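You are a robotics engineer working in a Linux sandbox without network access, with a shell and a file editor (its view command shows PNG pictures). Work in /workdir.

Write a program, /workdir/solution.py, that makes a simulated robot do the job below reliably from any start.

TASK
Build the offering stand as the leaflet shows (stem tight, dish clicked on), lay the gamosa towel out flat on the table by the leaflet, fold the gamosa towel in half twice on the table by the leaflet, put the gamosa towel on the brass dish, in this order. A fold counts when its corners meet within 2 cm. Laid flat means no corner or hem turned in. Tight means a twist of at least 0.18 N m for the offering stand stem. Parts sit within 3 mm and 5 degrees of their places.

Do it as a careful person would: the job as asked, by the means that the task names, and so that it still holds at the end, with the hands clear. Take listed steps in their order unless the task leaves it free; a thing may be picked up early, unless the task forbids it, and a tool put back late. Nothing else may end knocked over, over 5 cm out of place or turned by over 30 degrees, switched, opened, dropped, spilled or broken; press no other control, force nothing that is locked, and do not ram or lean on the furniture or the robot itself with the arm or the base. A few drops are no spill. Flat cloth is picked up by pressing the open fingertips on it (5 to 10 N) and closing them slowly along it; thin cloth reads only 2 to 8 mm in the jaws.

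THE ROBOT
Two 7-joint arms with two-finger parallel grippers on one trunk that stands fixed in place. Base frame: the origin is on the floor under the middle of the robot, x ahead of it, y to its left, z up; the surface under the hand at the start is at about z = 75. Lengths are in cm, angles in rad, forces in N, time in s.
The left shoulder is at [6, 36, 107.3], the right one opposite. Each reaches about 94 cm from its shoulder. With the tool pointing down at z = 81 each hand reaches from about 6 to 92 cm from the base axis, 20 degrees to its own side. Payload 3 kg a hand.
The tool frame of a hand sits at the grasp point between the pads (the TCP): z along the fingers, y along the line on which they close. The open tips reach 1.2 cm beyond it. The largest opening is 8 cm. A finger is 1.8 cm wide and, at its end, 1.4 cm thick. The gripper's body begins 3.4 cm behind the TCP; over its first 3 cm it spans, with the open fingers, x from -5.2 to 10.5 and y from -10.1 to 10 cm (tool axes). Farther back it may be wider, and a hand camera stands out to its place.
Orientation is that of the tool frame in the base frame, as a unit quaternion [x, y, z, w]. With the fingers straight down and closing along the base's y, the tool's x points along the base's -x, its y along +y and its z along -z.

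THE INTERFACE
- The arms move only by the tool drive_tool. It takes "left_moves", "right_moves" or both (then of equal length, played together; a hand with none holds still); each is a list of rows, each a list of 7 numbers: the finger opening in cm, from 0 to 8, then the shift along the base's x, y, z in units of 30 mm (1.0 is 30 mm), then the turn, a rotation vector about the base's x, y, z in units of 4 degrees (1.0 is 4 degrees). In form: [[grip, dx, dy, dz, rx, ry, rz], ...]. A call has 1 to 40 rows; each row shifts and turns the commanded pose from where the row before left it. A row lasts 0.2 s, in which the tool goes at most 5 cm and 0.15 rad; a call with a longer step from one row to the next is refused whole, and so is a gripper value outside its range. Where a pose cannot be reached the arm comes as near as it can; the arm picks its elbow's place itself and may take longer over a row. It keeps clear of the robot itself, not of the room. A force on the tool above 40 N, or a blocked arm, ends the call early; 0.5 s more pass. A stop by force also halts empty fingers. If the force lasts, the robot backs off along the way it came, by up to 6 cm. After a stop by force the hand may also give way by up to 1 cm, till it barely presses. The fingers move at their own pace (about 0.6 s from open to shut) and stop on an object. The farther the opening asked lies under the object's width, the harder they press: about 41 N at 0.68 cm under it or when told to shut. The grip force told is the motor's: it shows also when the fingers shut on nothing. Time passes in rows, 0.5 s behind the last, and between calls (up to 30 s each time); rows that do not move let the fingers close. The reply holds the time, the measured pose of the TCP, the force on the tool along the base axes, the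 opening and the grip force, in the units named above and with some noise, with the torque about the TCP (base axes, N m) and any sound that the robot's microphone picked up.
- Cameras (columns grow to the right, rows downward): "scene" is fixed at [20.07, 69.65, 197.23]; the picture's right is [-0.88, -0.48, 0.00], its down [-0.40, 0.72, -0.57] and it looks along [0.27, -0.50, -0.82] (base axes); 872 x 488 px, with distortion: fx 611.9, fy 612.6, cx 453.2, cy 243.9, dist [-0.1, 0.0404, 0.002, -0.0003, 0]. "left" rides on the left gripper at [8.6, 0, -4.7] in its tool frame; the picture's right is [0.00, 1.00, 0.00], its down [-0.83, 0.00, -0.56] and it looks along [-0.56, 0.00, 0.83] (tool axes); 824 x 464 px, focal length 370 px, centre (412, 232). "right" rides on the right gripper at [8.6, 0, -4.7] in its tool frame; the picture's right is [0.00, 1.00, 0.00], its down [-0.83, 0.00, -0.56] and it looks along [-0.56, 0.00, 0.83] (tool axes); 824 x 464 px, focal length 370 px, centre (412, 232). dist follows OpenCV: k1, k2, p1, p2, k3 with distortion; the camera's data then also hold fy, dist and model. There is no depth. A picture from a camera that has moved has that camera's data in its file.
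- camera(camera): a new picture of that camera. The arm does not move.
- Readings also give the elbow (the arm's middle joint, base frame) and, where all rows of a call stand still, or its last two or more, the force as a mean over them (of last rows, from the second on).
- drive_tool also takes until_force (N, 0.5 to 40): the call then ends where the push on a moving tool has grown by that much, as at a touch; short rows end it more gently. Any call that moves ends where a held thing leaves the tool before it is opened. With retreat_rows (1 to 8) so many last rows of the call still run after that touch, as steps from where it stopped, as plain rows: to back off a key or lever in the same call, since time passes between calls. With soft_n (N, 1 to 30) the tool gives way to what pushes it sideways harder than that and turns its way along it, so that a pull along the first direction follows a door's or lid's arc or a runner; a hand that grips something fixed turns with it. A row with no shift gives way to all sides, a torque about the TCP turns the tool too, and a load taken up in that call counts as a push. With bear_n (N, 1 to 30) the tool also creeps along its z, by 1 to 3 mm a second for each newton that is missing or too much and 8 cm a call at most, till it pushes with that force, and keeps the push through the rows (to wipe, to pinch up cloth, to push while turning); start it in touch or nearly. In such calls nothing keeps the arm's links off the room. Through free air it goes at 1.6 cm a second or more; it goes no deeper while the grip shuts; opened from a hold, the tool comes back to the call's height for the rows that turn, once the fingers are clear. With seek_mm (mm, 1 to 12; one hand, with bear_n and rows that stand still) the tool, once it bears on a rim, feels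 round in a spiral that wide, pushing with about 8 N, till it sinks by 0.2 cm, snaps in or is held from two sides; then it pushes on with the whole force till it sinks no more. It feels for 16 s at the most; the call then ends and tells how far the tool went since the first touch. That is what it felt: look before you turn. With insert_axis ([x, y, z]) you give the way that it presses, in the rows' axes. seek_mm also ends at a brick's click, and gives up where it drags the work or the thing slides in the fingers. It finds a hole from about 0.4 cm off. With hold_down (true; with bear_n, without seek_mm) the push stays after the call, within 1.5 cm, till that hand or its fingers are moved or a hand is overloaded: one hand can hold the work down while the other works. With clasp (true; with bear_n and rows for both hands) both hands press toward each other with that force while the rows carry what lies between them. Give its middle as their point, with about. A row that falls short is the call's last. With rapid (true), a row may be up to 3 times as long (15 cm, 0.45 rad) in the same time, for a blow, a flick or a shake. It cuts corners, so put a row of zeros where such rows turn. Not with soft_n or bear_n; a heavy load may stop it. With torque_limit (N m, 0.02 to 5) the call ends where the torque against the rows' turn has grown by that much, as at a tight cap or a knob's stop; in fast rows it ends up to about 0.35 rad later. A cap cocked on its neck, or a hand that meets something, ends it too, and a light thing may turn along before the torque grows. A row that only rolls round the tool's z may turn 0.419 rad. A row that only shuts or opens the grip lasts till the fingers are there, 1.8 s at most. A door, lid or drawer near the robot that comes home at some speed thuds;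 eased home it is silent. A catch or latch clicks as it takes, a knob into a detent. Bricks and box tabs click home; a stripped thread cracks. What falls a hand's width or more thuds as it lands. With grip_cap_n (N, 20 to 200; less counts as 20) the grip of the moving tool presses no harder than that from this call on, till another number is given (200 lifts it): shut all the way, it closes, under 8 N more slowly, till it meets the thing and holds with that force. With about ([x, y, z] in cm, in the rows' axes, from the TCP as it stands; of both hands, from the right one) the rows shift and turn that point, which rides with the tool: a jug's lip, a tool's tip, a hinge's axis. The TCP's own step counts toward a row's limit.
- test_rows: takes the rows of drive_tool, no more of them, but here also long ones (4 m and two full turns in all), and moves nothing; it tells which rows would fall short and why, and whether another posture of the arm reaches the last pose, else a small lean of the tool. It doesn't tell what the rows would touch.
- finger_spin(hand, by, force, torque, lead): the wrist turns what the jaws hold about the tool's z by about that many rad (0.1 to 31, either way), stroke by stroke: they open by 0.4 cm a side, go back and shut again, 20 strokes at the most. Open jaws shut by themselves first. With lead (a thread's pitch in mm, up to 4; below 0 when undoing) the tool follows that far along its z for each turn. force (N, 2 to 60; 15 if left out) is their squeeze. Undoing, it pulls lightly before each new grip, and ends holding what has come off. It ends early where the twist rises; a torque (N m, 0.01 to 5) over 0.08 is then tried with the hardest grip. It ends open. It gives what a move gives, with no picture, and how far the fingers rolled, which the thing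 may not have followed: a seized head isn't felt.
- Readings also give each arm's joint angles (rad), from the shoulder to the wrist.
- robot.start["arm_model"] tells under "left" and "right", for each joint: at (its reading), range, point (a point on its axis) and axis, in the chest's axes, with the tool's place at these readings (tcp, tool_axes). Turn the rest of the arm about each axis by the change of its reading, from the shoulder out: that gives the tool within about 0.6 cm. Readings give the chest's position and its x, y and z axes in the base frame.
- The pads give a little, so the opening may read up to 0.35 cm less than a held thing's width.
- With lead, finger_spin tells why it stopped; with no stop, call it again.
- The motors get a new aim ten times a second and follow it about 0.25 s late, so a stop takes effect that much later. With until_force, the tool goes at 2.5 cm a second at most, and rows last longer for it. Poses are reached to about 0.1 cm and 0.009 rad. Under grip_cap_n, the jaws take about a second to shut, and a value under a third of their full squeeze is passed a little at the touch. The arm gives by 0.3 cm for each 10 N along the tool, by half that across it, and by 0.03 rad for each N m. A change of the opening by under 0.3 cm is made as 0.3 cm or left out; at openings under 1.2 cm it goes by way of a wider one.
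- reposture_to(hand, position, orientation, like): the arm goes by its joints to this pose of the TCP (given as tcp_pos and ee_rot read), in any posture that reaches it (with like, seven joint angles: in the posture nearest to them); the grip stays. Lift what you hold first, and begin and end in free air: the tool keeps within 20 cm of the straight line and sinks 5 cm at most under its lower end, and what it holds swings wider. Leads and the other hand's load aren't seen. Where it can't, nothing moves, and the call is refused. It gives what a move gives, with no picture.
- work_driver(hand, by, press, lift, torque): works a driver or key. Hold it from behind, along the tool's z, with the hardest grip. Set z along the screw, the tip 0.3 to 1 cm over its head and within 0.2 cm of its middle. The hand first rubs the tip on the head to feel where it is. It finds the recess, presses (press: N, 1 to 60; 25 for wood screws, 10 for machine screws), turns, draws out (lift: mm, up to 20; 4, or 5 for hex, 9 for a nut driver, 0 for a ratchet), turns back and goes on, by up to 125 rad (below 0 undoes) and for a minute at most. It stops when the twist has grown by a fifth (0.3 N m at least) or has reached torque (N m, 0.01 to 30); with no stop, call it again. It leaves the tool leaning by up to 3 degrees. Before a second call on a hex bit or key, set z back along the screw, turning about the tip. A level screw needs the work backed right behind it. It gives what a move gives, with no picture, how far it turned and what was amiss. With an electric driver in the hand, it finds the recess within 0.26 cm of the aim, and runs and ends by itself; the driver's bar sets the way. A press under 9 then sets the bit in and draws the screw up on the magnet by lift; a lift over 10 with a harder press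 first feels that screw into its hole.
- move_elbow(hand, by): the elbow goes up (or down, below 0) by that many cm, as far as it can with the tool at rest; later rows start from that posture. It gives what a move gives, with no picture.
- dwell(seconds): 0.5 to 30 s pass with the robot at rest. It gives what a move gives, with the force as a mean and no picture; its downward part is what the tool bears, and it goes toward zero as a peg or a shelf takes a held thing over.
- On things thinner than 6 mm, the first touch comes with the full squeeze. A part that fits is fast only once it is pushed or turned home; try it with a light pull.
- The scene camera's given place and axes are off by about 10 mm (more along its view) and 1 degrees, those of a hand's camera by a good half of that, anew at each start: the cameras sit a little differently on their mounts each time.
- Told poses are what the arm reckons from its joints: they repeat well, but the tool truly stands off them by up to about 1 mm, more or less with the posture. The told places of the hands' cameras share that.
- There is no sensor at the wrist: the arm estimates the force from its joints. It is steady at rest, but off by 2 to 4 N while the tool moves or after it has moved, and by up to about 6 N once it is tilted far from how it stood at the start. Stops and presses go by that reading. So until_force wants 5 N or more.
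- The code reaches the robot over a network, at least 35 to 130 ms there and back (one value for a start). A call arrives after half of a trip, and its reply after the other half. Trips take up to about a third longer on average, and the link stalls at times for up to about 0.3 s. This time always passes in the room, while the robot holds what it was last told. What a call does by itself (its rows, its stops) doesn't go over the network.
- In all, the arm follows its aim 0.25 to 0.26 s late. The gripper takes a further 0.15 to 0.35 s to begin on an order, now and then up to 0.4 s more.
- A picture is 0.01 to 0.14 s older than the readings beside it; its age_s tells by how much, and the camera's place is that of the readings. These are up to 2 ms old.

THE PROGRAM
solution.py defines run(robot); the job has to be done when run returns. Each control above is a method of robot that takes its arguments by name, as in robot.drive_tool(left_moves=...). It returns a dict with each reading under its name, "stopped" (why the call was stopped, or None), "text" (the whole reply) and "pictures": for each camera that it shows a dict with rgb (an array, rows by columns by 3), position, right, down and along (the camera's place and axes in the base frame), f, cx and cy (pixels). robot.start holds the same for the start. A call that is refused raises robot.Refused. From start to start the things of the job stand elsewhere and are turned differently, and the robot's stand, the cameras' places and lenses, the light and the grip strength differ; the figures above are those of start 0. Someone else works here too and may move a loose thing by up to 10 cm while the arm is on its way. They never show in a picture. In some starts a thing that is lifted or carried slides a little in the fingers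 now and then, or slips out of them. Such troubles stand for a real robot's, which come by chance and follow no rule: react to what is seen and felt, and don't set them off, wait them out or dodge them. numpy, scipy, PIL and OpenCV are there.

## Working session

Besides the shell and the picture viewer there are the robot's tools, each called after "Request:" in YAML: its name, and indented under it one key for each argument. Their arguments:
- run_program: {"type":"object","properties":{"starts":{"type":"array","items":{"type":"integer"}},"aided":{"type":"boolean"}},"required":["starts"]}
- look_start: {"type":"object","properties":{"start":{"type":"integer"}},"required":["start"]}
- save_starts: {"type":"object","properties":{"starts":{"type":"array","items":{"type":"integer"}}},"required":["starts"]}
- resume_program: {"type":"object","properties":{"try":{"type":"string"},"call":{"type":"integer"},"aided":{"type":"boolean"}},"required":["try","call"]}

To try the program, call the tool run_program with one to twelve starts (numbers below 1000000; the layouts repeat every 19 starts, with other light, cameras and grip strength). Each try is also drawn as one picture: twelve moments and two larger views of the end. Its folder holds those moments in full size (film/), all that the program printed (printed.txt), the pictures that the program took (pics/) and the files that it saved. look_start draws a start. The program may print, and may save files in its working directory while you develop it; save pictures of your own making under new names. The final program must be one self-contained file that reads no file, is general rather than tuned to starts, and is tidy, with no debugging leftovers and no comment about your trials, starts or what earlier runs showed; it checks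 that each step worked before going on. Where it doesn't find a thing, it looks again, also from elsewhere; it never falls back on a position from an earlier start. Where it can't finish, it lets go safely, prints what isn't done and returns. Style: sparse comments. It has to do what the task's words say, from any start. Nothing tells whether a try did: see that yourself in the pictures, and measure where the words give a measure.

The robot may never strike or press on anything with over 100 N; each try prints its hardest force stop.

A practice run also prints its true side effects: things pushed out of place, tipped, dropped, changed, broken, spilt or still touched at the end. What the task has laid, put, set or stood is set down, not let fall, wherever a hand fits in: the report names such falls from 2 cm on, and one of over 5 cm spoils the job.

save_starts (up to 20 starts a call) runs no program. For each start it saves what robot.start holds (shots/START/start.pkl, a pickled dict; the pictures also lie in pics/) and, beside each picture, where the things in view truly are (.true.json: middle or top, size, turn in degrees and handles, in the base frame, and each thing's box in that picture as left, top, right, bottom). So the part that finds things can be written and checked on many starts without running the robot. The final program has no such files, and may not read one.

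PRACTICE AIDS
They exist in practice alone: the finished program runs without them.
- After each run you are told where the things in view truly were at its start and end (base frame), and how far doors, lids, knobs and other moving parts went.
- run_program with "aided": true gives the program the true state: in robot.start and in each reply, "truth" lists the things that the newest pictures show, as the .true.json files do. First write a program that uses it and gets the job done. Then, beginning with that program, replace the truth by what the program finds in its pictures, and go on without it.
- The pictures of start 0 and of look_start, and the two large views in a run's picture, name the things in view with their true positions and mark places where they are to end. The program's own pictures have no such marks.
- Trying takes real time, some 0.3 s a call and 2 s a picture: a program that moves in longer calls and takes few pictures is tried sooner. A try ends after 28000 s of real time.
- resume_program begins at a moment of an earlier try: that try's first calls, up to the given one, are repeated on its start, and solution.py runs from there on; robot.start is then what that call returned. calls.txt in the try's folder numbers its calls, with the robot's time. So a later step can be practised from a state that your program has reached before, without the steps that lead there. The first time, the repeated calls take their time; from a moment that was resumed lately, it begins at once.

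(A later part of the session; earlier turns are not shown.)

```bash
cd /workdir/dev; cat src/d_parts.py src/e_stand.py
```

```text
def brass(colours):
    green, blue, _ = chroma(colours)
    return np.maximum(ramp(green - blue, 0.1, 0.3), ramp(colours[..., :2].min(-1), 240, 252))


def silver(colours):
    green, blue, _ = chroma(colours)
    return ramp(green, -0.2, -0.02) * ramp(green - blue, 0.25, 0.1)


class Part:
    """A part of the stand: its circles as (radius, height), and where it was seen last."""

    def __init__(self, name, stuff, rims, bulk):
        self.name, self.stuff, self.rims, self.bulk = name, stuff, rims, bulk
        self.radius, self.level = rims[0]
        self.place = self.axis = None

    def outlines(self):
        yield None, self.radius * around(48), self.level


class Stem(Part):
    PROFILE = np.array([(-3.7, 0), (-3.55, 1.3), (-3.2, 2.15), (-2.7, 2.15), (-1.8, 1.15), (-0.6, 1.15), (0.2, 1.5),
                        (0.9, 1.2), (1.3, 1.4), (1.95, 2.7), (3.4, 2.7), (3.55, 0)])

    def outlines(self):
        """Standing, or lying with its head toward some side."""
        yield from super().outlines()
        outline = np.vstack([self.PROFILE, self.PROFILE[::-1] * [1, -1]])
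        for axis in around(120):
            yield axis, outline @ [axis, left_of(axis)], 2.4


def mosaic(views, stuff, points, z):
    """How much of a stuff the views show at the points, steep sight lines counting most, and where any of them sees."""
    total, weights = 0.0, 1e-9
    for view in views:
        colours, clear = view.sample(at(points, z))
        weight = clear * (1 + ((points - view.eye[:2]) ** 2).sum(-1) / (view.eye[2] - z) ** 2) ** -6.0
        total, weights = total + weight * stuff(colours), weights + weight
    return (total / weights).astype(np.float32), (weights > 1e-5).astype(np.float32)


def spot_part(views, part, others, low, high, step):
    """The best match of the part's outline in a box of the table: score, place and, if it lies, the way to its head."""
    margin = part.radius + 2.5
    points = grid(np.subtract(low, margin), np.add(high, margin), step)
    allowed = np.all((points >= low) & (points <= high), -1)
    for other in others:
        allowed &= np.linalg.norm(points - other.place, axis=-1) > other.bulk + part.bulk - 0.8
    maps, best, half = {}, (-1.0, None, None), round(margin / step)
    for axis, outline, level in part.outlines():
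        if level not in maps:
            maps[level] = mosaic(views, part.stuff, points, TABLE + level)
        amount, seen = maps[level]
        inside = np.zeros((2 * half + 1,) * 2, np.uint8)
        cv2.fillPoly(inside, [np.round((outline[:, ::-1] / step + half) * 16).astype(np.int32)], 1, shift=4)
        band = cv2.getStructuringElement(cv2.MORPH_ELLIPSE, (2 * round((0.8 + part.radius / 16) / step) + 1,) * 2)
        score = np.where(allowed, 0.0, -9.0)
        for sign, area in ((1, inside - cv2.erode(inside, band)), (-1, cv2.dilate(inside, band) - inside)):
            kernel = area / np.float32(area.sum())
            cover = cv2.filter2D(seen, -1, kernel, borderType=cv2.BORDER_CONSTANT)
            score += sign * cv2.filter2D(amount, -1, kernel, borderType=cv2.BORDER_CONSTANT) / np.maximum(cover, 0.1) - 9 * (cover < 0.6)
        index = np.unravel_index(score.argmax(), score.shape)
        if score[index] > best[0]:
            best = float(score[index]), points[index], axis
    return best


def rim_strength(view, rims, bases, axes=np.eye(3), floor=FINGER_ROW, blur=0.8):
    """For each base point: the mean contrast across circles about it, as far as they are in sight."""
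    total, count = 0.0, 0.0
    for radius, height in rims:
        pixels = view.pixels(bases[:, None] + at(radius * around(96), height) @ axes.T)
        across = (np.roll(pixels, 1, 1) - np.roll(pixels, -1, 1))[..., ::-1] * [1, -1]
        across *= blur / (np.linalg.norm(across, axis=-1, keepdims=True) + 1e-6)
        step = np.log((view.colours(pixels + across) + 8) / (view.colours(pixels - across) + 8))
        clear = view.clear(pixels, floor)
        total, count = total + (np.tanh(np.linalg.norm(step, axis=-1) / 0.3) * clear).sum(1), count + clear.sum(1)
    return total / np.maximum(count, 22 * len(rims))


def fit_rims(view, rims, base, reach, axes=np.eye(3), floor=FINGER_ROW):
    """Shifts a base point in its plane till the circles about it lie on edges."""
    for span, step, blur in ((reach, reach / 12, 1.5), (reach / 8, reach / 48, 0.8)):
        bases = base + at(grid((-span, -span), (span, span), step), 0).reshape(-1, 3) @ axes.T
        strength = rim_strength(view, rims, bases, axes, floor, blur)
        base = bases[strength.argmax()]
    return base, float(strength.max())


def fit_held_dish(view, rims, pivot, base, axes):
    """The base point and axes of a dish that has swung a little about the fingers and may have slid in them."""
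    def placed(change):
        spin = turned(axes @ change[:3] / 15)
        return pivot + spin @ (base - pivot) + axes @ [change[3], 0, change[4]], spin @ axes

    def cost(change, blur, rims):
        point, frame = placed(change)
        return 0.02 * change[3:] @ change[3:] - rim_strength(view, rims, point[None], frame, 464, blur)[0]

    def refined(change):
        for blur, size, circles in ((3, 0.2, rims[-2:]), (3, 0.15, rims), (1.5, 0.1, rims), (1, 0.05, rims)):
            fit = minimize(cost, change, (blur, circles), 'Nelder-Mead',
                           options={'initial_simplex': change + np.eye(6, 5) * size, 'xatol': 0.01, 'fatol': 3e-4})
            change = fit.x
        return fit

    guesses = grid((-0.4, -2.6, -2, 0, 0), (0.4, 0.6, 2, 0, 0), 0.2).reshape(-1, 5) * [3, 1, 1, 1, 1]
    guesses = sorted(guesses, key=lambda change: cost(change, 3, rims[-2:]))
    fit = min(map(refined, guesses[:6]), key=lambda fit: fit.fun)
    return *placed(fit.x), -fit.fun


def persist(what, step, recover, tries=4):
    trouble = None
    for _ in range(tries):
        try:
            if trouble:
                recover()
            return step()
        except Trouble as error:
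            trouble = error
            print(f'Could not {what}: {trouble}.')
    raise Stuck(what)


def hand_points(pose, grip):
    """Points on the outside of the fingers, the gripper and its camera."""
    fingers = [(x, grip / 2 + y, z) for x in (-0.9, 0.9) for y, z in ((0, 1.2), (1.4, 1.2), (1.6, -1), (2.6, -3))]
    body = [(x, y, z) for x in (-3.2, 3.2) for y in (0, 5, 10) for z in (-3.4, -9)] + [(-5.2, 0, -5), (7, 2, -3.4), (10.5, 3, -3.4)]
    half = np.array(fingers + body)
    return pose.pos + np.vstack([half, half * [1, -1, 1]]) @ pose.rot.T


class Stand:
    """Builds the stand with the right hand: foot, petal ring, silver collar, stem, dish."""
    SEAT, ROD_TOP, STEM_TOP, DISH_BASE = 81.4, 85.7, 91.2, 90.05
    HANG = rad(40)

    def __init__(self, rig):
        self.rig, self.hand = rig, rig.right
        self.dish = Part('dish', brass, [(16.26, 3.5), (15.41, 3.32), (14.53, 1.5), (9.9, 1.38), (4.92, 1.41)], 13.5)
        self.foot = Part('foot', brass, [(7.48, 0.65), (6.75, 1.2)], 7.5)
        self.collar = Part('silver collar', silver, [(2.7, 1.3), (0.52, 2.0)], 2.7)
        self.stem = Stem('stem', brass, [(2.7, 6.5)], 2.7)
        self.ring = Part('petal ring', brass, [(2.7, 0.9), (0.52, 1.2)], 2.7)
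        self.loose = [self.dish, self.foot, self.collar, self.stem, self.ring]

    def build(self, views):
        self.rig.left.park()
        self.spot_all(views)
        for what, step in (('put the petal ring on the rod', lambda: self.thread(self.ring, 0.0)),
                           ('put the silver collar on the rod', lambda: self.thread(self.collar, 1.2)),
                           ('put the stem on the rod', self.place_stem),
                           ('screw the stem tight', self.tighten),
                           ('click the dish on', self.mount_dish)):
            persist(what, step, self.recover, 5)

    def others(self, part):
        return [other for other in self.loose if other is not part and other.place is not None]

    def spot_all(self, views):
        for index, part in enumerate(self.loose):
            known = [other for other in self.loose[:index] if other.place is not None]
            score, place, axis = spot_part(views, part, known, (0, -HALF_WIDTH), (LEAFLET + 8, HALF_WIDTH), 0.25)
            part.place, part.axis = (place, axis) if score > 0.3 else (None, None)

    def sweep(self):
        self.spot_all([overhead(self.hand, np.array(place), 38) for place in ((26, -30), (8, -30), (12, -10), (22, 4))])

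    def find(self, part, yaw=None):
        """Looks at a part from straight above, following it if it is no longer where it was."""
        for _ in range(5):
            if part.place is None:
                self.sweep()
                if part.place is None:
                    break
            view = overhead(self.hand, part.place, max(26, 22 + 1.2 * part.radius), yaw)
            for reach in (2, 13):
                score, place, axis = spot_part([view], part, self.others(part), part.place - reach, part.place + reach,
                                               0.12 if part.radius < 4 else 0.25)
                if score > (0.75 if part is self.stem else 0.4):
                    break
            if axis is None and place is not None:
                base, strength = fit_rims(view, part.rims, at(place, TABLE), 0.7)
                place, score = base[:2], score * (strength > 0.55)
            part.place, part.axis = (place, axis) if score > 0.35 else (None, None)
            if part.place is not None and norm(place - view.eye[:2]) < 2.5:
                return
        raise Trouble(f'the {part.name} was not found')

    def clearance(self, pose, grip, target=None):
        """How far the hand stays from the leaflet and from all parts but the target."""
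        points = hand_points(pose, grip)
        shapes = {self.foot: ((7.5, 1.3), (5.5, 3.2), (4, 4.8), (2.7, 16.5)), self.dish: ((16.3, 3.5),), self.stem: ((3.9, 6.6),)}
        gaps = [np.maximum(LEAFLET + 0.3 * (points[:, 2] - TABLE) - points[:, 0], abs(points[:, 1]) - 22)]
        for part in self.others(target):
            distance = np.linalg.norm(points[:, :2] - part.place, axis=1)
            gaps += [np.maximum(distance - radius, points[:, 2] - TABLE - top) for radius, top in shapes.get(part, ((2.7, 2),))]
        return np.min(gaps)

    def top_grasp(self, part, z, grip):
        easy = self.hand.easy_yaw(part.place)
        poses = [Pose(at(part.place, z), easy + rad(turn)) for turn in range(-120, 121, 6)]
        return max(poses, key=lambda pose: min(self.clearance(pose, grip, part), 2.5) - 0.3 * abs(pose.yaw - easy))

    def close_on(self, grasp, part, low, high):
        hand = self.hand
        hand.move(grasp.moved(-3 * grasp.rot[:, 2]), step=2.5)
        if hand.touch(grasp.pos - hand.pos, force=8, step=0.5):
            raise Trouble(f'a finger came down on something at the {part.name}')
        hand.settle(grasp)
        hand.open(0)
        if not low < hand.gap < high:
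            hand.open(7.5 if high > 3 else 3)
            raise Trouble(f'the {part.name} was not between the fingers')

    def pick_upright(self, part, z):
        hand = self.hand
        hand.grip = 7.2
        grasp = self.top_grasp(part, z, hand.grip)
        hand.move(*hand.way_to(grasp.level(z + 6.5), 93))
        base, strength = fit_rims(hand.look(), part.rims, at(part.place, TABLE), 1.2)
        if strength < 0.4 or norm(base[:2] - part.place) > 0.6:
            raise Trouble(f'the {part.name} has moved')
        self.close_on(grasp, part, 4.8, 5.7)
        return hand.pos[2] - TABLE

    def holding(self, part):
        if self.hand.gap < 0.2 or (part.radius < 4 and self.hand.gap < 4.6):
            raise Trouble(f'the {part.name} is no longer in the fingers')

    def follow_foot(self, view, least=0.4):
        base, strength = fit_rims(view, self.foot.rims, at(self.foot.place, TABLE), 1.0)
        if strength > least:
            self.foot.place = base[:2]
        return strength > least

    def over_rod(self, part, hold, z):
        """Carries a part, held that far above its base, till its hole is over the rod."""
        hand = self.hand
        for _ in range(3):
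            yaw = wrap(hand.pose.yaw, hand.easy_yaw(self.foot.place))
            hand.move(*hand.way_to(Pose(at(self.foot.place, z), yaw), z), step=2.5)
            self.holding(part)
            view, before = hand.look(), self.foot.place
            if self.follow_foot(view) and norm(self.foot.place - before) < 0.8:
                base, strength = fit_rims(view, part.rims[-1:], hand.pos - hold * UP, 0.8, floor=464)
                offset = base - hand.pos if strength > 0.3 else np.zeros(3)
                return hand.settle(Pose(at(self.foot.place - offset[:2], z), yaw))
            self.find(self.foot)
        raise Trouble('the foot was not where it was seen')

    def lower_onto_rod(self, seat, slack, step):
        hand = self.hand
        for seek in (5, 10, None):
            hand.touch(UP * (seat - 1.5 - hand.pos[2]), force=6, step=step)
            if hand.pos[2] < seat - 1:
                break
            if hand.pos[2] < seat + slack:
                return
            if seek:
                hand.stay(5, bear_n=8, seek_mm=seek)
                hand.move(hand.pose.moved(0.1 * UP))
        raise Trouble('it did not go onto the rod')

    def thread(self, part, below):
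        hand = self.hand
        self.find(self.foot)
        self.find(part)
        hold = self.pick_upright(part, TABLE + 1.5)
        away = unit(part.place - self.dish.place) * np.clip(20.5 - norm(part.place - self.dish.place), 0, 2.5)
        hand.move(hand.pose.moved(at(away, 0.8)), step=1)
        self.over_rod(part, hold, self.ROD_TOP + hold + 0.9)
        self.lower_onto_rod(self.SEAT + below + hold, 0.8, 0.4)
        self.holding(part)
        hand.open(7)
        self.loose.remove(part)
        hand.move(hand.pose.level(94))

    def free_spot(self, part, poses_at):
        """The pose at which a held part is set down: clear of the edges and of the other parts, and not far off."""
        options = []
        for spot in grid((6, -36), (32, 0), 2).reshape(-1, 2):
            room = min(norm(spot - other.place) - other.radius - part.radius for other in self.others(part))
            options += [(min(room, 3) + min(self.clearance(pose, 7, part), 2) - 0.04 * norm(spot - part.place)
                         - 0.15 * max(abs(self.hand.stretch(pose) - 51) - 12, 0), spot, pose)
                        for pose in poses_at(spot) if room > 0]
        return sorted(options, key=lambda option: -option[0])

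    def set_down(self, pose, height):
        hand = self.hand
        hand.move(*hand.way_to(pose.moved(1.5 * UP), height), step=2.5, turn=0.1)
        hand.touch(-3.5 * UP, force=5, step=0.3)
        hand.open(7.2)
        hand.move(hand.pose.moved(-5 * hand.rot[:, 2]), step=2)

    def raise_stem(self):
        """Takes the lying stem by its head, tips it upright and stands it on the table."""
        hand, stem = self.hand, self.stem
        head = at(stem.place + 2.65 * stem.axis, TABLE + 2.7)
        hand.grip = 7.6
        for yaw, lean in ((angle_of(-stem.axis), rad(22)), (angle_of(stem.axis), rad(43))):
            grasp = Pose(head, wrap(yaw, hand.easy_yaw(head)), -stem.axis * lean)
            way = hand.way_to(grasp.moved(-8 * grasp.rot[:, 2]), 95)
            for _, spot, upright in self.free_spot(stem, lambda spot: [
                    Pose(at(spot, TABLE + 5.85), grasp.yaw + turn, heading(angle_of(stem.axis) + turn) * (rad(83.5) - lean))
                    for turn in (0, -0.4, 0.4)])[:40:4]:
                carry = grasp.moved(3 * UP), grasp.to(upright.pos + 2.5 * UP), upright.moved(2.5 * UP)
                if hand.can(*way, grasp, *carry, upright, upright.moved(-6 * upright.rot[:, 2])):
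                    hand.move(*way)
                    self.close_on(grasp, stem, 5.0, 5.7)
                    hand.move(*carry, step=2, turn=0.1)
                    self.holding(stem)
                    self.set_down(upright, 0)
                    stem.place, stem.axis = spot, None
                    return hand.straighten(spot)
        raise Trouble('the stem is out of reach')

    def place_stem(self):
        hand, stem = self.hand, self.stem
        self.find(stem)
        if stem.axis is not None:
            self.raise_stem()
            self.find(stem)
            if stem.axis is not None:
                raise Trouble('the stem fell over')
        hold = self.pick_upright(stem, TABLE + 6.0)
        self.over_rod(stem, hold, self.ROD_TOP + hold + 0.8)
        self.lower_onto_rod(self.ROD_TOP - 0.5 + hold, 0.28, 0.2)
        self.holding(stem)
        hand.open(6.6)
        self.loose.remove(stem)

    def tighten(self):
        """Turns the stem stroke by stroke, bearing down so that the foot stays, till two strokes in a row meet the twist."""
        hand, turned_by, firm = self.hand, 0.0, 0
        if hand.pos[2] > 93:
            self.find(self.foot)
        for _ in range(14):
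            hand.grip = 6.8
            z = self.STEM_TOP - 0.5 + 0.5 * ramp(turned_by, 26, 0)
            start = Pose(at(self.foot.place, z), hand.easy_yaw(self.foot.place) + rad(125))
            if firm:
                start.yaw = min(start.yaw, hand.pose.yaw + 0.8)
            hand.move(*hand.way_to(start, z + 2.5)[:2], turn=0.14)
            if not self.follow_foot(hand.look()):
                raise Trouble('the foot has moved')
            hand.touch(at(self.foot.place, z) - hand.pos, force=8, step=0.5)
            hand.settle(start.to(at(self.foot.place, z)))
            hand.open(0)
            self.holding(self.stem)
            pose = hand.pose
            reply = hand.move(Pose(pose.pos, pose.yaw - (0.8 if firm else 4.7)), turn=0.1 if firm else 0.3, bear_n=20, torque_limit=0.35)
            turned_by += pose.yaw - hand.pose.yaw
            firm = firm + 1 if reply['stopped'] else 0
            hand.open(6.8)
            if firm == 2:
                break
        hand.move(hand.pose.level(self.STEM_TOP + 4))
        hand.grip = 2.0
        hand.move(hand.pose.level(self.STEM_TOP + 2.5))
        hand.touch(-2.5 * UP, step=0.2)
        top = hand.pos[2] - TIP
        hand.move(hand.pose.level(100))
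        if firm < 2 or abs(top - self.STEM_TOP) > 0.35:
            raise Trouble('the stem is not down on the collar')

    def rim_grasp(self, base, side, tilt=0.0):
        """The fingers astride the slanting wall of a dish whose other side hangs down by tilt."""
        out = heading(side)
        return Pose(base + turned(at(-tilt * left_of(out), 0)) @ at(15.4 * out, 2.95), side - math.pi / 2, out * (tilt - rad(23)))

    def carry_height(self, side):
        return self.STEM_TOP + 7 + 10 * max(heading(side) @ unit(self.dish.place - self.foot.place), 0)

    def tipping_way(self, side):
        """Tips the dish up over its far edge and lifts it: held level, it would pry the fingers open."""
        way = []
        for part in np.linspace(0, 1, 5):
            tilt = part * self.HANG
            shift = heading(side) * (14.5 * (math.cos(tilt) - 1) + 2.5 * part) - [1.5 * (part > 0), 0]
            way.append(self.rim_grasp(at(self.dish.place + shift, TABLE + 14.5 * math.sin(tilt)), side, tilt))
        return way + [self.rim_grasp(at(self.dish.place + shift - [2, 0], self.carry_height(side)), side, self.HANG)]

    def levelling_way(self, place, side):
        """Brings the hanging dish down over the stem, level by the time that the stem takes its weight."""
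        return [self.rim_grasp(at(place, self.STEM_TOP + height), side, part * self.HANG) for part, height in
                ((1, self.carry_height(side) - self.STEM_TOP), (1, 4), (0.75, 3), (0.5, 2.2), (0.25, 1.4), (0, 0.6), (0, -1.3))]

    def place_dish(self):
        hand, dish, foot = self.hand, self.dish, self.foot
        self.find(foot)
        self.find(dish)
        hand.grip = 3.0
        plans = []
        for first, last in itertools.product(np.radians(np.arange(135, 230, 15)), np.radians(np.arange(120, 250, 15))):
            up, down = self.tipping_way(first), self.levelling_way(foot.place, last)
            cost = (sum(max(abs(hand.stretch(pose) - 52) - 14, 0) for pose in (up[0], up[-1], down[0], down[-1]))
                    + 3 * abs(first - math.pi) + 2 * abs(last - first) + 10 * max(2 - self.clearance(up[0], 3, dish), 0))
            plans.append((cost, last, up, down))
        for _, side, up, down in sorted(plans, key=lambda plan: plan[0])[:12]:
            way = hand.way_to(up[0].moved(-8 * up[0].rot[:, 2]), 98)
            if hand.can(*way, *up, *down):
                break
        else:
            raise Trouble('the dish is out of reach')
        hand.move(*way)
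        base, strength = fit_rims(hand.look(), dish.rims, at(dish.place, TABLE), 1.2)
        if strength < 0.4 or norm(base[:2] - dish.place) > 0.6:
            raise Trouble('the dish has moved')
        self.close_on(up[0], dish, 0.3, 0.9)
        hand.move(*up[1:-1], step=1.5, turn=0.07)
        self.dish_swing()
        hand.move(up[-1], down[0], step=2, turn=0.07)
        down = self.levelling_way(foot.place - self.dish_swing(), side)
        hand.move(*down[1:-1], step=1.5, turn=0.1)
        hand.move(down[-1], step=0.4, until_force=16)
        self.loose.remove(dish)
        hand.open(3)
        hand.move(hand.pose.moved(-8 * hand.rot[:, 2]), step=2)

    def dish_swing(self):
        """How far the middle of the held dish has swung aside."""
        self.holding(self.dish)
        pivot, axes = self.hand.pos, self.hand.rot @ turned([rad(-23), 0, 0]) @ [[0, 1, 0], [1, 0, 0], [0, 0, -1]]
        base, _, strength = fit_held_dish(self.hand.look(), self.dish.rims, pivot, pivot - axes @ [15.4, 0, 2.95], axes)
        if strength < 0.3 or self.hand.gap > 1.0:
            raise Trouble('the dish hangs askew in the fingers')
        return (base - pivot) @ axes[:, 1] * axes[:2, 1] * (strength > 0.42)

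    def see_dish(self):
        """Whether the dish is seen level on its stem."""
        view = overhead(self.hand, self.foot.place, 46)
        base, strength = fit_rims(view, self.dish.rims, at(self.foot.place, self.DISH_BASE), 1.5)
        if strength > 0.6:
            self.dish.place = self.foot.place = base[:2]
        return strength > 0.6

    def mount_dish(self):
        """Sets the dish on the stem and presses its middle till it clicks."""
        hand, seated = self.hand, self.DISH_BASE + 1.5 + TIP + 0.2
        if self.dish in self.loose:
            self.place_dish()
        self.see_dish()
        hand.grip = 0
        hand.move(*hand.way_to(Pose(at(self.foot.place, seated + 2.5), hand.easy_yaw(self.foot.place)), 102))
        if not hand.touch(-3.3 * UP, force=6, step=0.2) or hand.pos[2] < seated - 0.4:
            self.loose.append(self.dish)
            raise Trouble('the dish is not on the stem')
        clicked = hand.pos[2] > seated + 0.3 and 'heard' in hand.stay(5, bear_n=12, seek_mm=8)
        clicked = 'heard' in hand.stay(10, bear_n=29) or clicked
        if not clicked:
            hand.move(hand.pose.moved(0.5 * UP))
            clicked = 'heard' in hand.move(hand.pose.moved(-2.5 * UP), step=0.1, until_force=34)
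        hand.move(hand.pose.level(102), step=2)
        hand.open(8)
        if not self.see_dish():
            raise Trouble('the dish does not sit level on the stem')
        if not clicked:
            raise Trouble('no click was heard')

    def recover(self):
        """Sets down what the hand still holds, and looks at the parts anew."""
        hand = self.hand
        if hand.grip == 0 and hand.gap > 0.25:
            pose = hand.pose
            if hand.gap > 3:
                part = self.stem if self.collar not in self.loose else self.collar if self.ring not in self.loose else self.ring
                hand.move(pose.level(max(pose.pos[2], 93.5 if part is self.stem else 88.5)), step=2)
                pose = self.free_spot(part, lambda spot: [pose.to(at(spot, TABLE + (6 if part is self.stem else 1.5)))])[0][2]
                self.set_down(pose, 0)
            else:
                self.return_dish()
        hand.grip = max(hand.grip, 3)
        hand.rise(102)
        hand.grip = 8
        hand.straighten(np.array([18.0, -24.0]))
        if self.dish in self.loose:
            self.sweep()

    def return_dish(self):
        hand = self.hand
        side = hand.pose.yaw + math.pi / 2
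        way = self.tipping_way(side)
        if norm(hand.pos[:2] - way[-1].pos[:2]) > 8 and hand.pos[2] > self.STEM_TOP:
            way = self.tipping_way(np.clip(side, rad(135), rad(210)))
            hand.move(way[-1].to(at(hand.pos, way[-1].pos[2])), way[-1], step=2, turn=0.07)
        hand.move(*[pose for pose in way[:0:-1] if pose.pos[2] < hand.pos[2] + 1], way[0].moved([-1.5, 0, 0.2]), step=1.5, turn=0.07)
        hand.open(3)
        hand.move(hand.pose.moved(-6 * hand.rot[:, 2]), step=2)
```

```bash
cd /workdir/dev; cat x_hook.py x_stand.py x_res.py x_e2.py mkres.py build.sh offl.py t_sh.py
```

```text
import pickle as _pk, time as _tm
np.set_printoptions(precision=2, suppress=True, linewidth=200)
LOG = []; TRUTH = {}; _look = Hand.look; _call = Rig.call; CALLS = [0]
def _c(self, control, **kw):
    CALLS[0] += 1
    r = _call(self, control, **kw)
    if r.get('truth'):
        for t in r['truth']:
            if 'centre' in t or t['name'] not in TRUTH: TRUTH[t['name']] = t
    return r
Rig.call = _c
def true(rig, name, key='centre'):
    return rig.local([t for n, t in TRUTH.items() if n.endswith(name)][0][key])
def _l(self):
    v = _look(self); rig = self.rig
    import inspect
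    tr = {n: {k: (rig.local(x) if k in ('centre', 'own_corners') else x) for k, x in t.items()} for n, t in TRUTH.items()}
    LOG.append(dict(call=CALLS[0], hand=self.name, png=cv2.imencode('.png', v.raw)[1], view=v, pos=self.pos, rot=self.rot, grip=self.grip, truth=tr,
                    by=[f.function for f in inspect.stack()[1:4]], frame=(rig.origin, rig.axes)))
    return v
Hand.look = _l
def dump(rig):
    out = []
    for e in LOG:
        v = e['view']; h = getattr(rig, e['hand'])
        out.append(dict(e, view={k: x for k, x in v.__dict__.items() if k not in ('raw', 'rgb')}, balance=h.balance, mount=h.mount))
    _pk.dump(out, open('log.pkl', 'wb'))
VERB = [1]
def watch(owner, name, show):
    f = getattr(owner, name) if not isinstance(owner, dict) else owner[name]
    def g(*a, **k):
        r = f(*a, **k)
        if VERB[0]:
            s = show(r, *a, **k)
            if s: print(s, end=' ')
        return r
    owner.__setitem__(name, g) if isinstance(owner, dict) else setattr(owner, name, g)
_drive = Rig.drive
def _d(self, rows, **o):
    try: return _drive(self, rows, **o)
    except Trouble as t:
        print('\n  !call', CALLS[0], t, [(h.name[0], h.pos.round(1).tolist(), h.gap) for h in rows]); raise
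Rig.drive = _d
RIG = []
watch(globals(), 'fit_rims', lambda r, v, rims, base, *a, **k: 'r%.0f:%.2f' % (rims[0][0], r[1]) + ('[%.1f]' % norm(r[0] - base) if norm(r[0] - base) > .3 else '') if r[1] < .6 or norm(r[0] - base) > .3 else '')
watch(globals(), 'fit_held_dish', lambda r, *a: 'D%.2f z%.2f t%.1f' % (r[2], r[0][2], math.degrees(math.acos(r[1][2, 2]))))
watch(Hand, 'touch', lambda r, h, *a, **k: 'z%.2f' % h.pos[2] if r else '')
watch(Rig, 'drive', lambda r, g, rows, **k: ('SEEK ' * ('seek_mm' in k) + ('tq%.2f ' % r['right_torque'][2] if 'torque_limit' in k and r['stopped'] else '') + r.get('heard', '')))
_p = persist
def persist(what, *a):
    print('\n[%d %s]' % (CALLS[0], what[:14]), end=' '); return _p(what, *a)
def run(robot):
    rig = Rig(robot); RIG[:] = [rig]
    try:
        views = survey(rig); st = Stand(rig); st.build(views)
        print('\nSTATE', CALLS[0], dict(origin=rig.origin.round(2).tolist(), yaw=round(angle_of(rig.axes[:, 0]), 4), dish=st.dish.place.round(2).tolist()))
    except Stuck as t: print('STUCK', t)
    finally: dump(rig)
RES = ([52.0, 0.0], 0.0, {'left': ([0.46248, -0.78004, -0.35896, 0.00321, 0.00433, -2e-05], [1.0, 1.0873, 1.2256]), 'right': ([-0.41041, -0.07828, -0.07849, 0.00433, 0.0044, 0.00323], [1.0, 1.0745, 1.1439])})
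def restore(robot):
    rig = Rig(robot); RIG[:] = [rig]; rig.adopt_frame(np.array(RES[0]), RES[1])
    for h in rig.hands:
        h.mount, h.balance = map(np.array, RES[2][h.name]); h.grip = 0 if h.gap < 1 else h.gap
        h.yaw = h.bearing(h.pos) + h.side * h.reading('joint angles')[6]
    return rig
CAP = 30
def run(robot):
    rig = restore(robot); st = Stand(rig); hand = st.hand; dish = st.dish
    dish.place = np.array([22., -4]); st.foot.place = np.array([26., -29]); st.loose = [dish, st.foot]
    if CAP: hand.stay(grip_cap_n=CAP)
    def show(r, h, *a, **k):
        if h.grip == 0 and .2 < h.gap < 2: return 'g%.2f' % h.gap
    watch(Hand, 'move', show)
    _op = Hand.open
    def op(h, g):
        if h.grip == 0 and h.pos[2] > 90 and h.gap > .2:
            h.look(); print('\nbefore release', true(rig, 'dish'), TRUTH['brass dish']['tilt'], true(rig, 'foot'), h.pos, h.force)
        return _op(h, g)
    Hand.open = op
    try: persist('dish', st.mount_dish, st.recover, 2)
    finally: dump(rig)
# mkres.py run_dir : writes x_res.py with restore(robot) for resumed programs
import pickle,sys,numpy as np,math
L=pickle.load(open('/workdir/runs/'+sys.argv[1]+'/log.pkl','rb'))
o,ax=L[-1]['frame']; H={e['hand']:(np.round(e['mount'],5).tolist(),np.round(e['balance'],4).tolist()) for e in L}
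if len(H)<2:
    old=eval(open('/workdir/dev/x_res.py').read().split('\n')[0][6:]); H={**old[2],**H}
open('/workdir/dev/x_res.py','w').write('''RES = %r
def restore(robot):
    rig = Rig(robot); RIG[:] = [rig]; rig.adopt_frame(np.array(RES[0]), RES[1])
    for h in rig.hands:
        h.mount, h.balance = map(np.array, RES[2][h.name]); h.grip = 0 if h.gap < 1 else h.gap
        h.yaw = h.bearing(h.pos) + h.side * h.reading('joint angles')[6]
    return rig
'''%((np.round(o[:2],3).tolist(),round(math.atan2(ax[1,0],ax[0,0]),5),H),))
#!/bin/bash
# build.sh [dev files...] : solution.py = src/[a-p]_*.py + dev files
cd /workdir/dev; cat src/[a-p]_*.py > ../solution.py; for f in "$@"; do echo >> ../solution.py; cat $f >> ../solution.py; done; python3 -m py_compile ../solution.py && wc -l ../solution.py
import pickle,sys,time,glob,json,os
SRC='/workdir/dev/src/'
exec(''.join(open(f).read() for f in sorted(glob.glob(SRC+'[a-p]_*.py'))))
np.set_printoptions(precision=2,suppress=True,linewidth=200)
class Fake:
    start={}
def fake_rig(): return Rig(Fake())
def put(rig,h,pos,rot): rig.state={**rig.state,h+'_tcp_pos':pos,h+'_ee_rot':Rotation.from_matrix(rot).as_quat()}
def mont(ims,cols,out='/workdir/tmp/a.png'):
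    H=max(i.shape[0] for i in ims); W=max(i.shape[1] for i in ims); L=[]
    for i in ims:
        b=np.zeros((H+2,W+2,3),np.uint8); b[:i.shape[0],:i.shape[1]]=i if i.ndim==3 else i[...,None]; L.append(b)
    while len(L)%cols: L.append(L[0]*0)
    cv2.imwrite(out,np.vstack([np.hstack(L[i:i+cols]) for i in range(0,len(L),cols)])[...,::-1])
def load(d):
    L=pickle.load(open(d+'/log.pkl','rb'))
    for e in L:
        v=View.__new__(View); v.__dict__.update(e['view']); v.raw=cv2.imdecode(e['png'],1); v.rebalance(e['balance']); e['view']=v
    return L
def tru(e,name,key='centre'): return np.array([t for n,t in e['truth'].items() if n.endswith(name)][0][key])
def u8(a): return np.clip(a,0,255).astype(np.uint8)
def draw(s,views,z=75.1,corners=None,extra=()):
    c,ok=views[0].sample(at(s.points,z)); a=u8(c*(.5+.5*ok[...,None])).copy()
    cs,_=cv2.findContours(s.mask.astype(np.uint8),cv2.RETR_LIST,cv2.CHAIN_APPROX_NONE); cv2.drawContours(a,cs,-1,(0,200,0),1)
    P=lambda p: tuple(int(round(x)) for x in ((p[:2]-s.points[0,0])/s.STEP)[::-1])
    for k in (s.corners(.2) if corners is None else corners):
        cv2.line(a,P(k.tip),P(k.tip+4*k.hem),(0,0,255),1); cv2.line(a,P(k.tip),P(k.tip+3*k.end),(0,255,255),1)
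        cv2.putText(a,'%.2f%s'%(k.score,'L' if k.hem_on_left else 'R'),P(k.tip-2*k.inward),0,.45,(255,255,0),1)
    for p in extra: cv2.circle(a,P(p),2,(255,0,255),-1)
    return a
def oldview(f):
    j=json.load(open(f.replace('.png','.json'))); j['rgb']=cv2.imread(f)[...,::-1]; rig=fake_rig(); rig.adopt_frame(np.array([42.5,0]),0)
    rig.left.balance=np.array([1,1,1.06]); return View(j,rig.left)
exec(open('offl.py').read())
ims=[]
for d in (100,104,106,108):
    e=[e for e in load('../runs/048_start%d'%d) if e.get('tag')=='towel'][0]; t=time.time(); s=Sheet([e['view']]); ims.append(draw(s,[e['view']],extra=tru(e,'towel','own_corners'))); print(time.time()-t)
for f in ('015_start2/pics/222_right','015_start2/pics/231_right','016_start2/pics/223_right','016_start2/pics/241_right','019_start2/pics/269_left','016_start2/pics/214_right'):
    v=oldview('../runs/'+f+'.png'); ims.append(draw(Sheet([v]),[v]))
for r in ('040','046'):
    v=oldview(sorted(glob.glob('../runs/%s_start2/pics/*left.png'%r))[-1]); ims.append(draw(Sheet([v]),[v]))
mont(ims,4)
```

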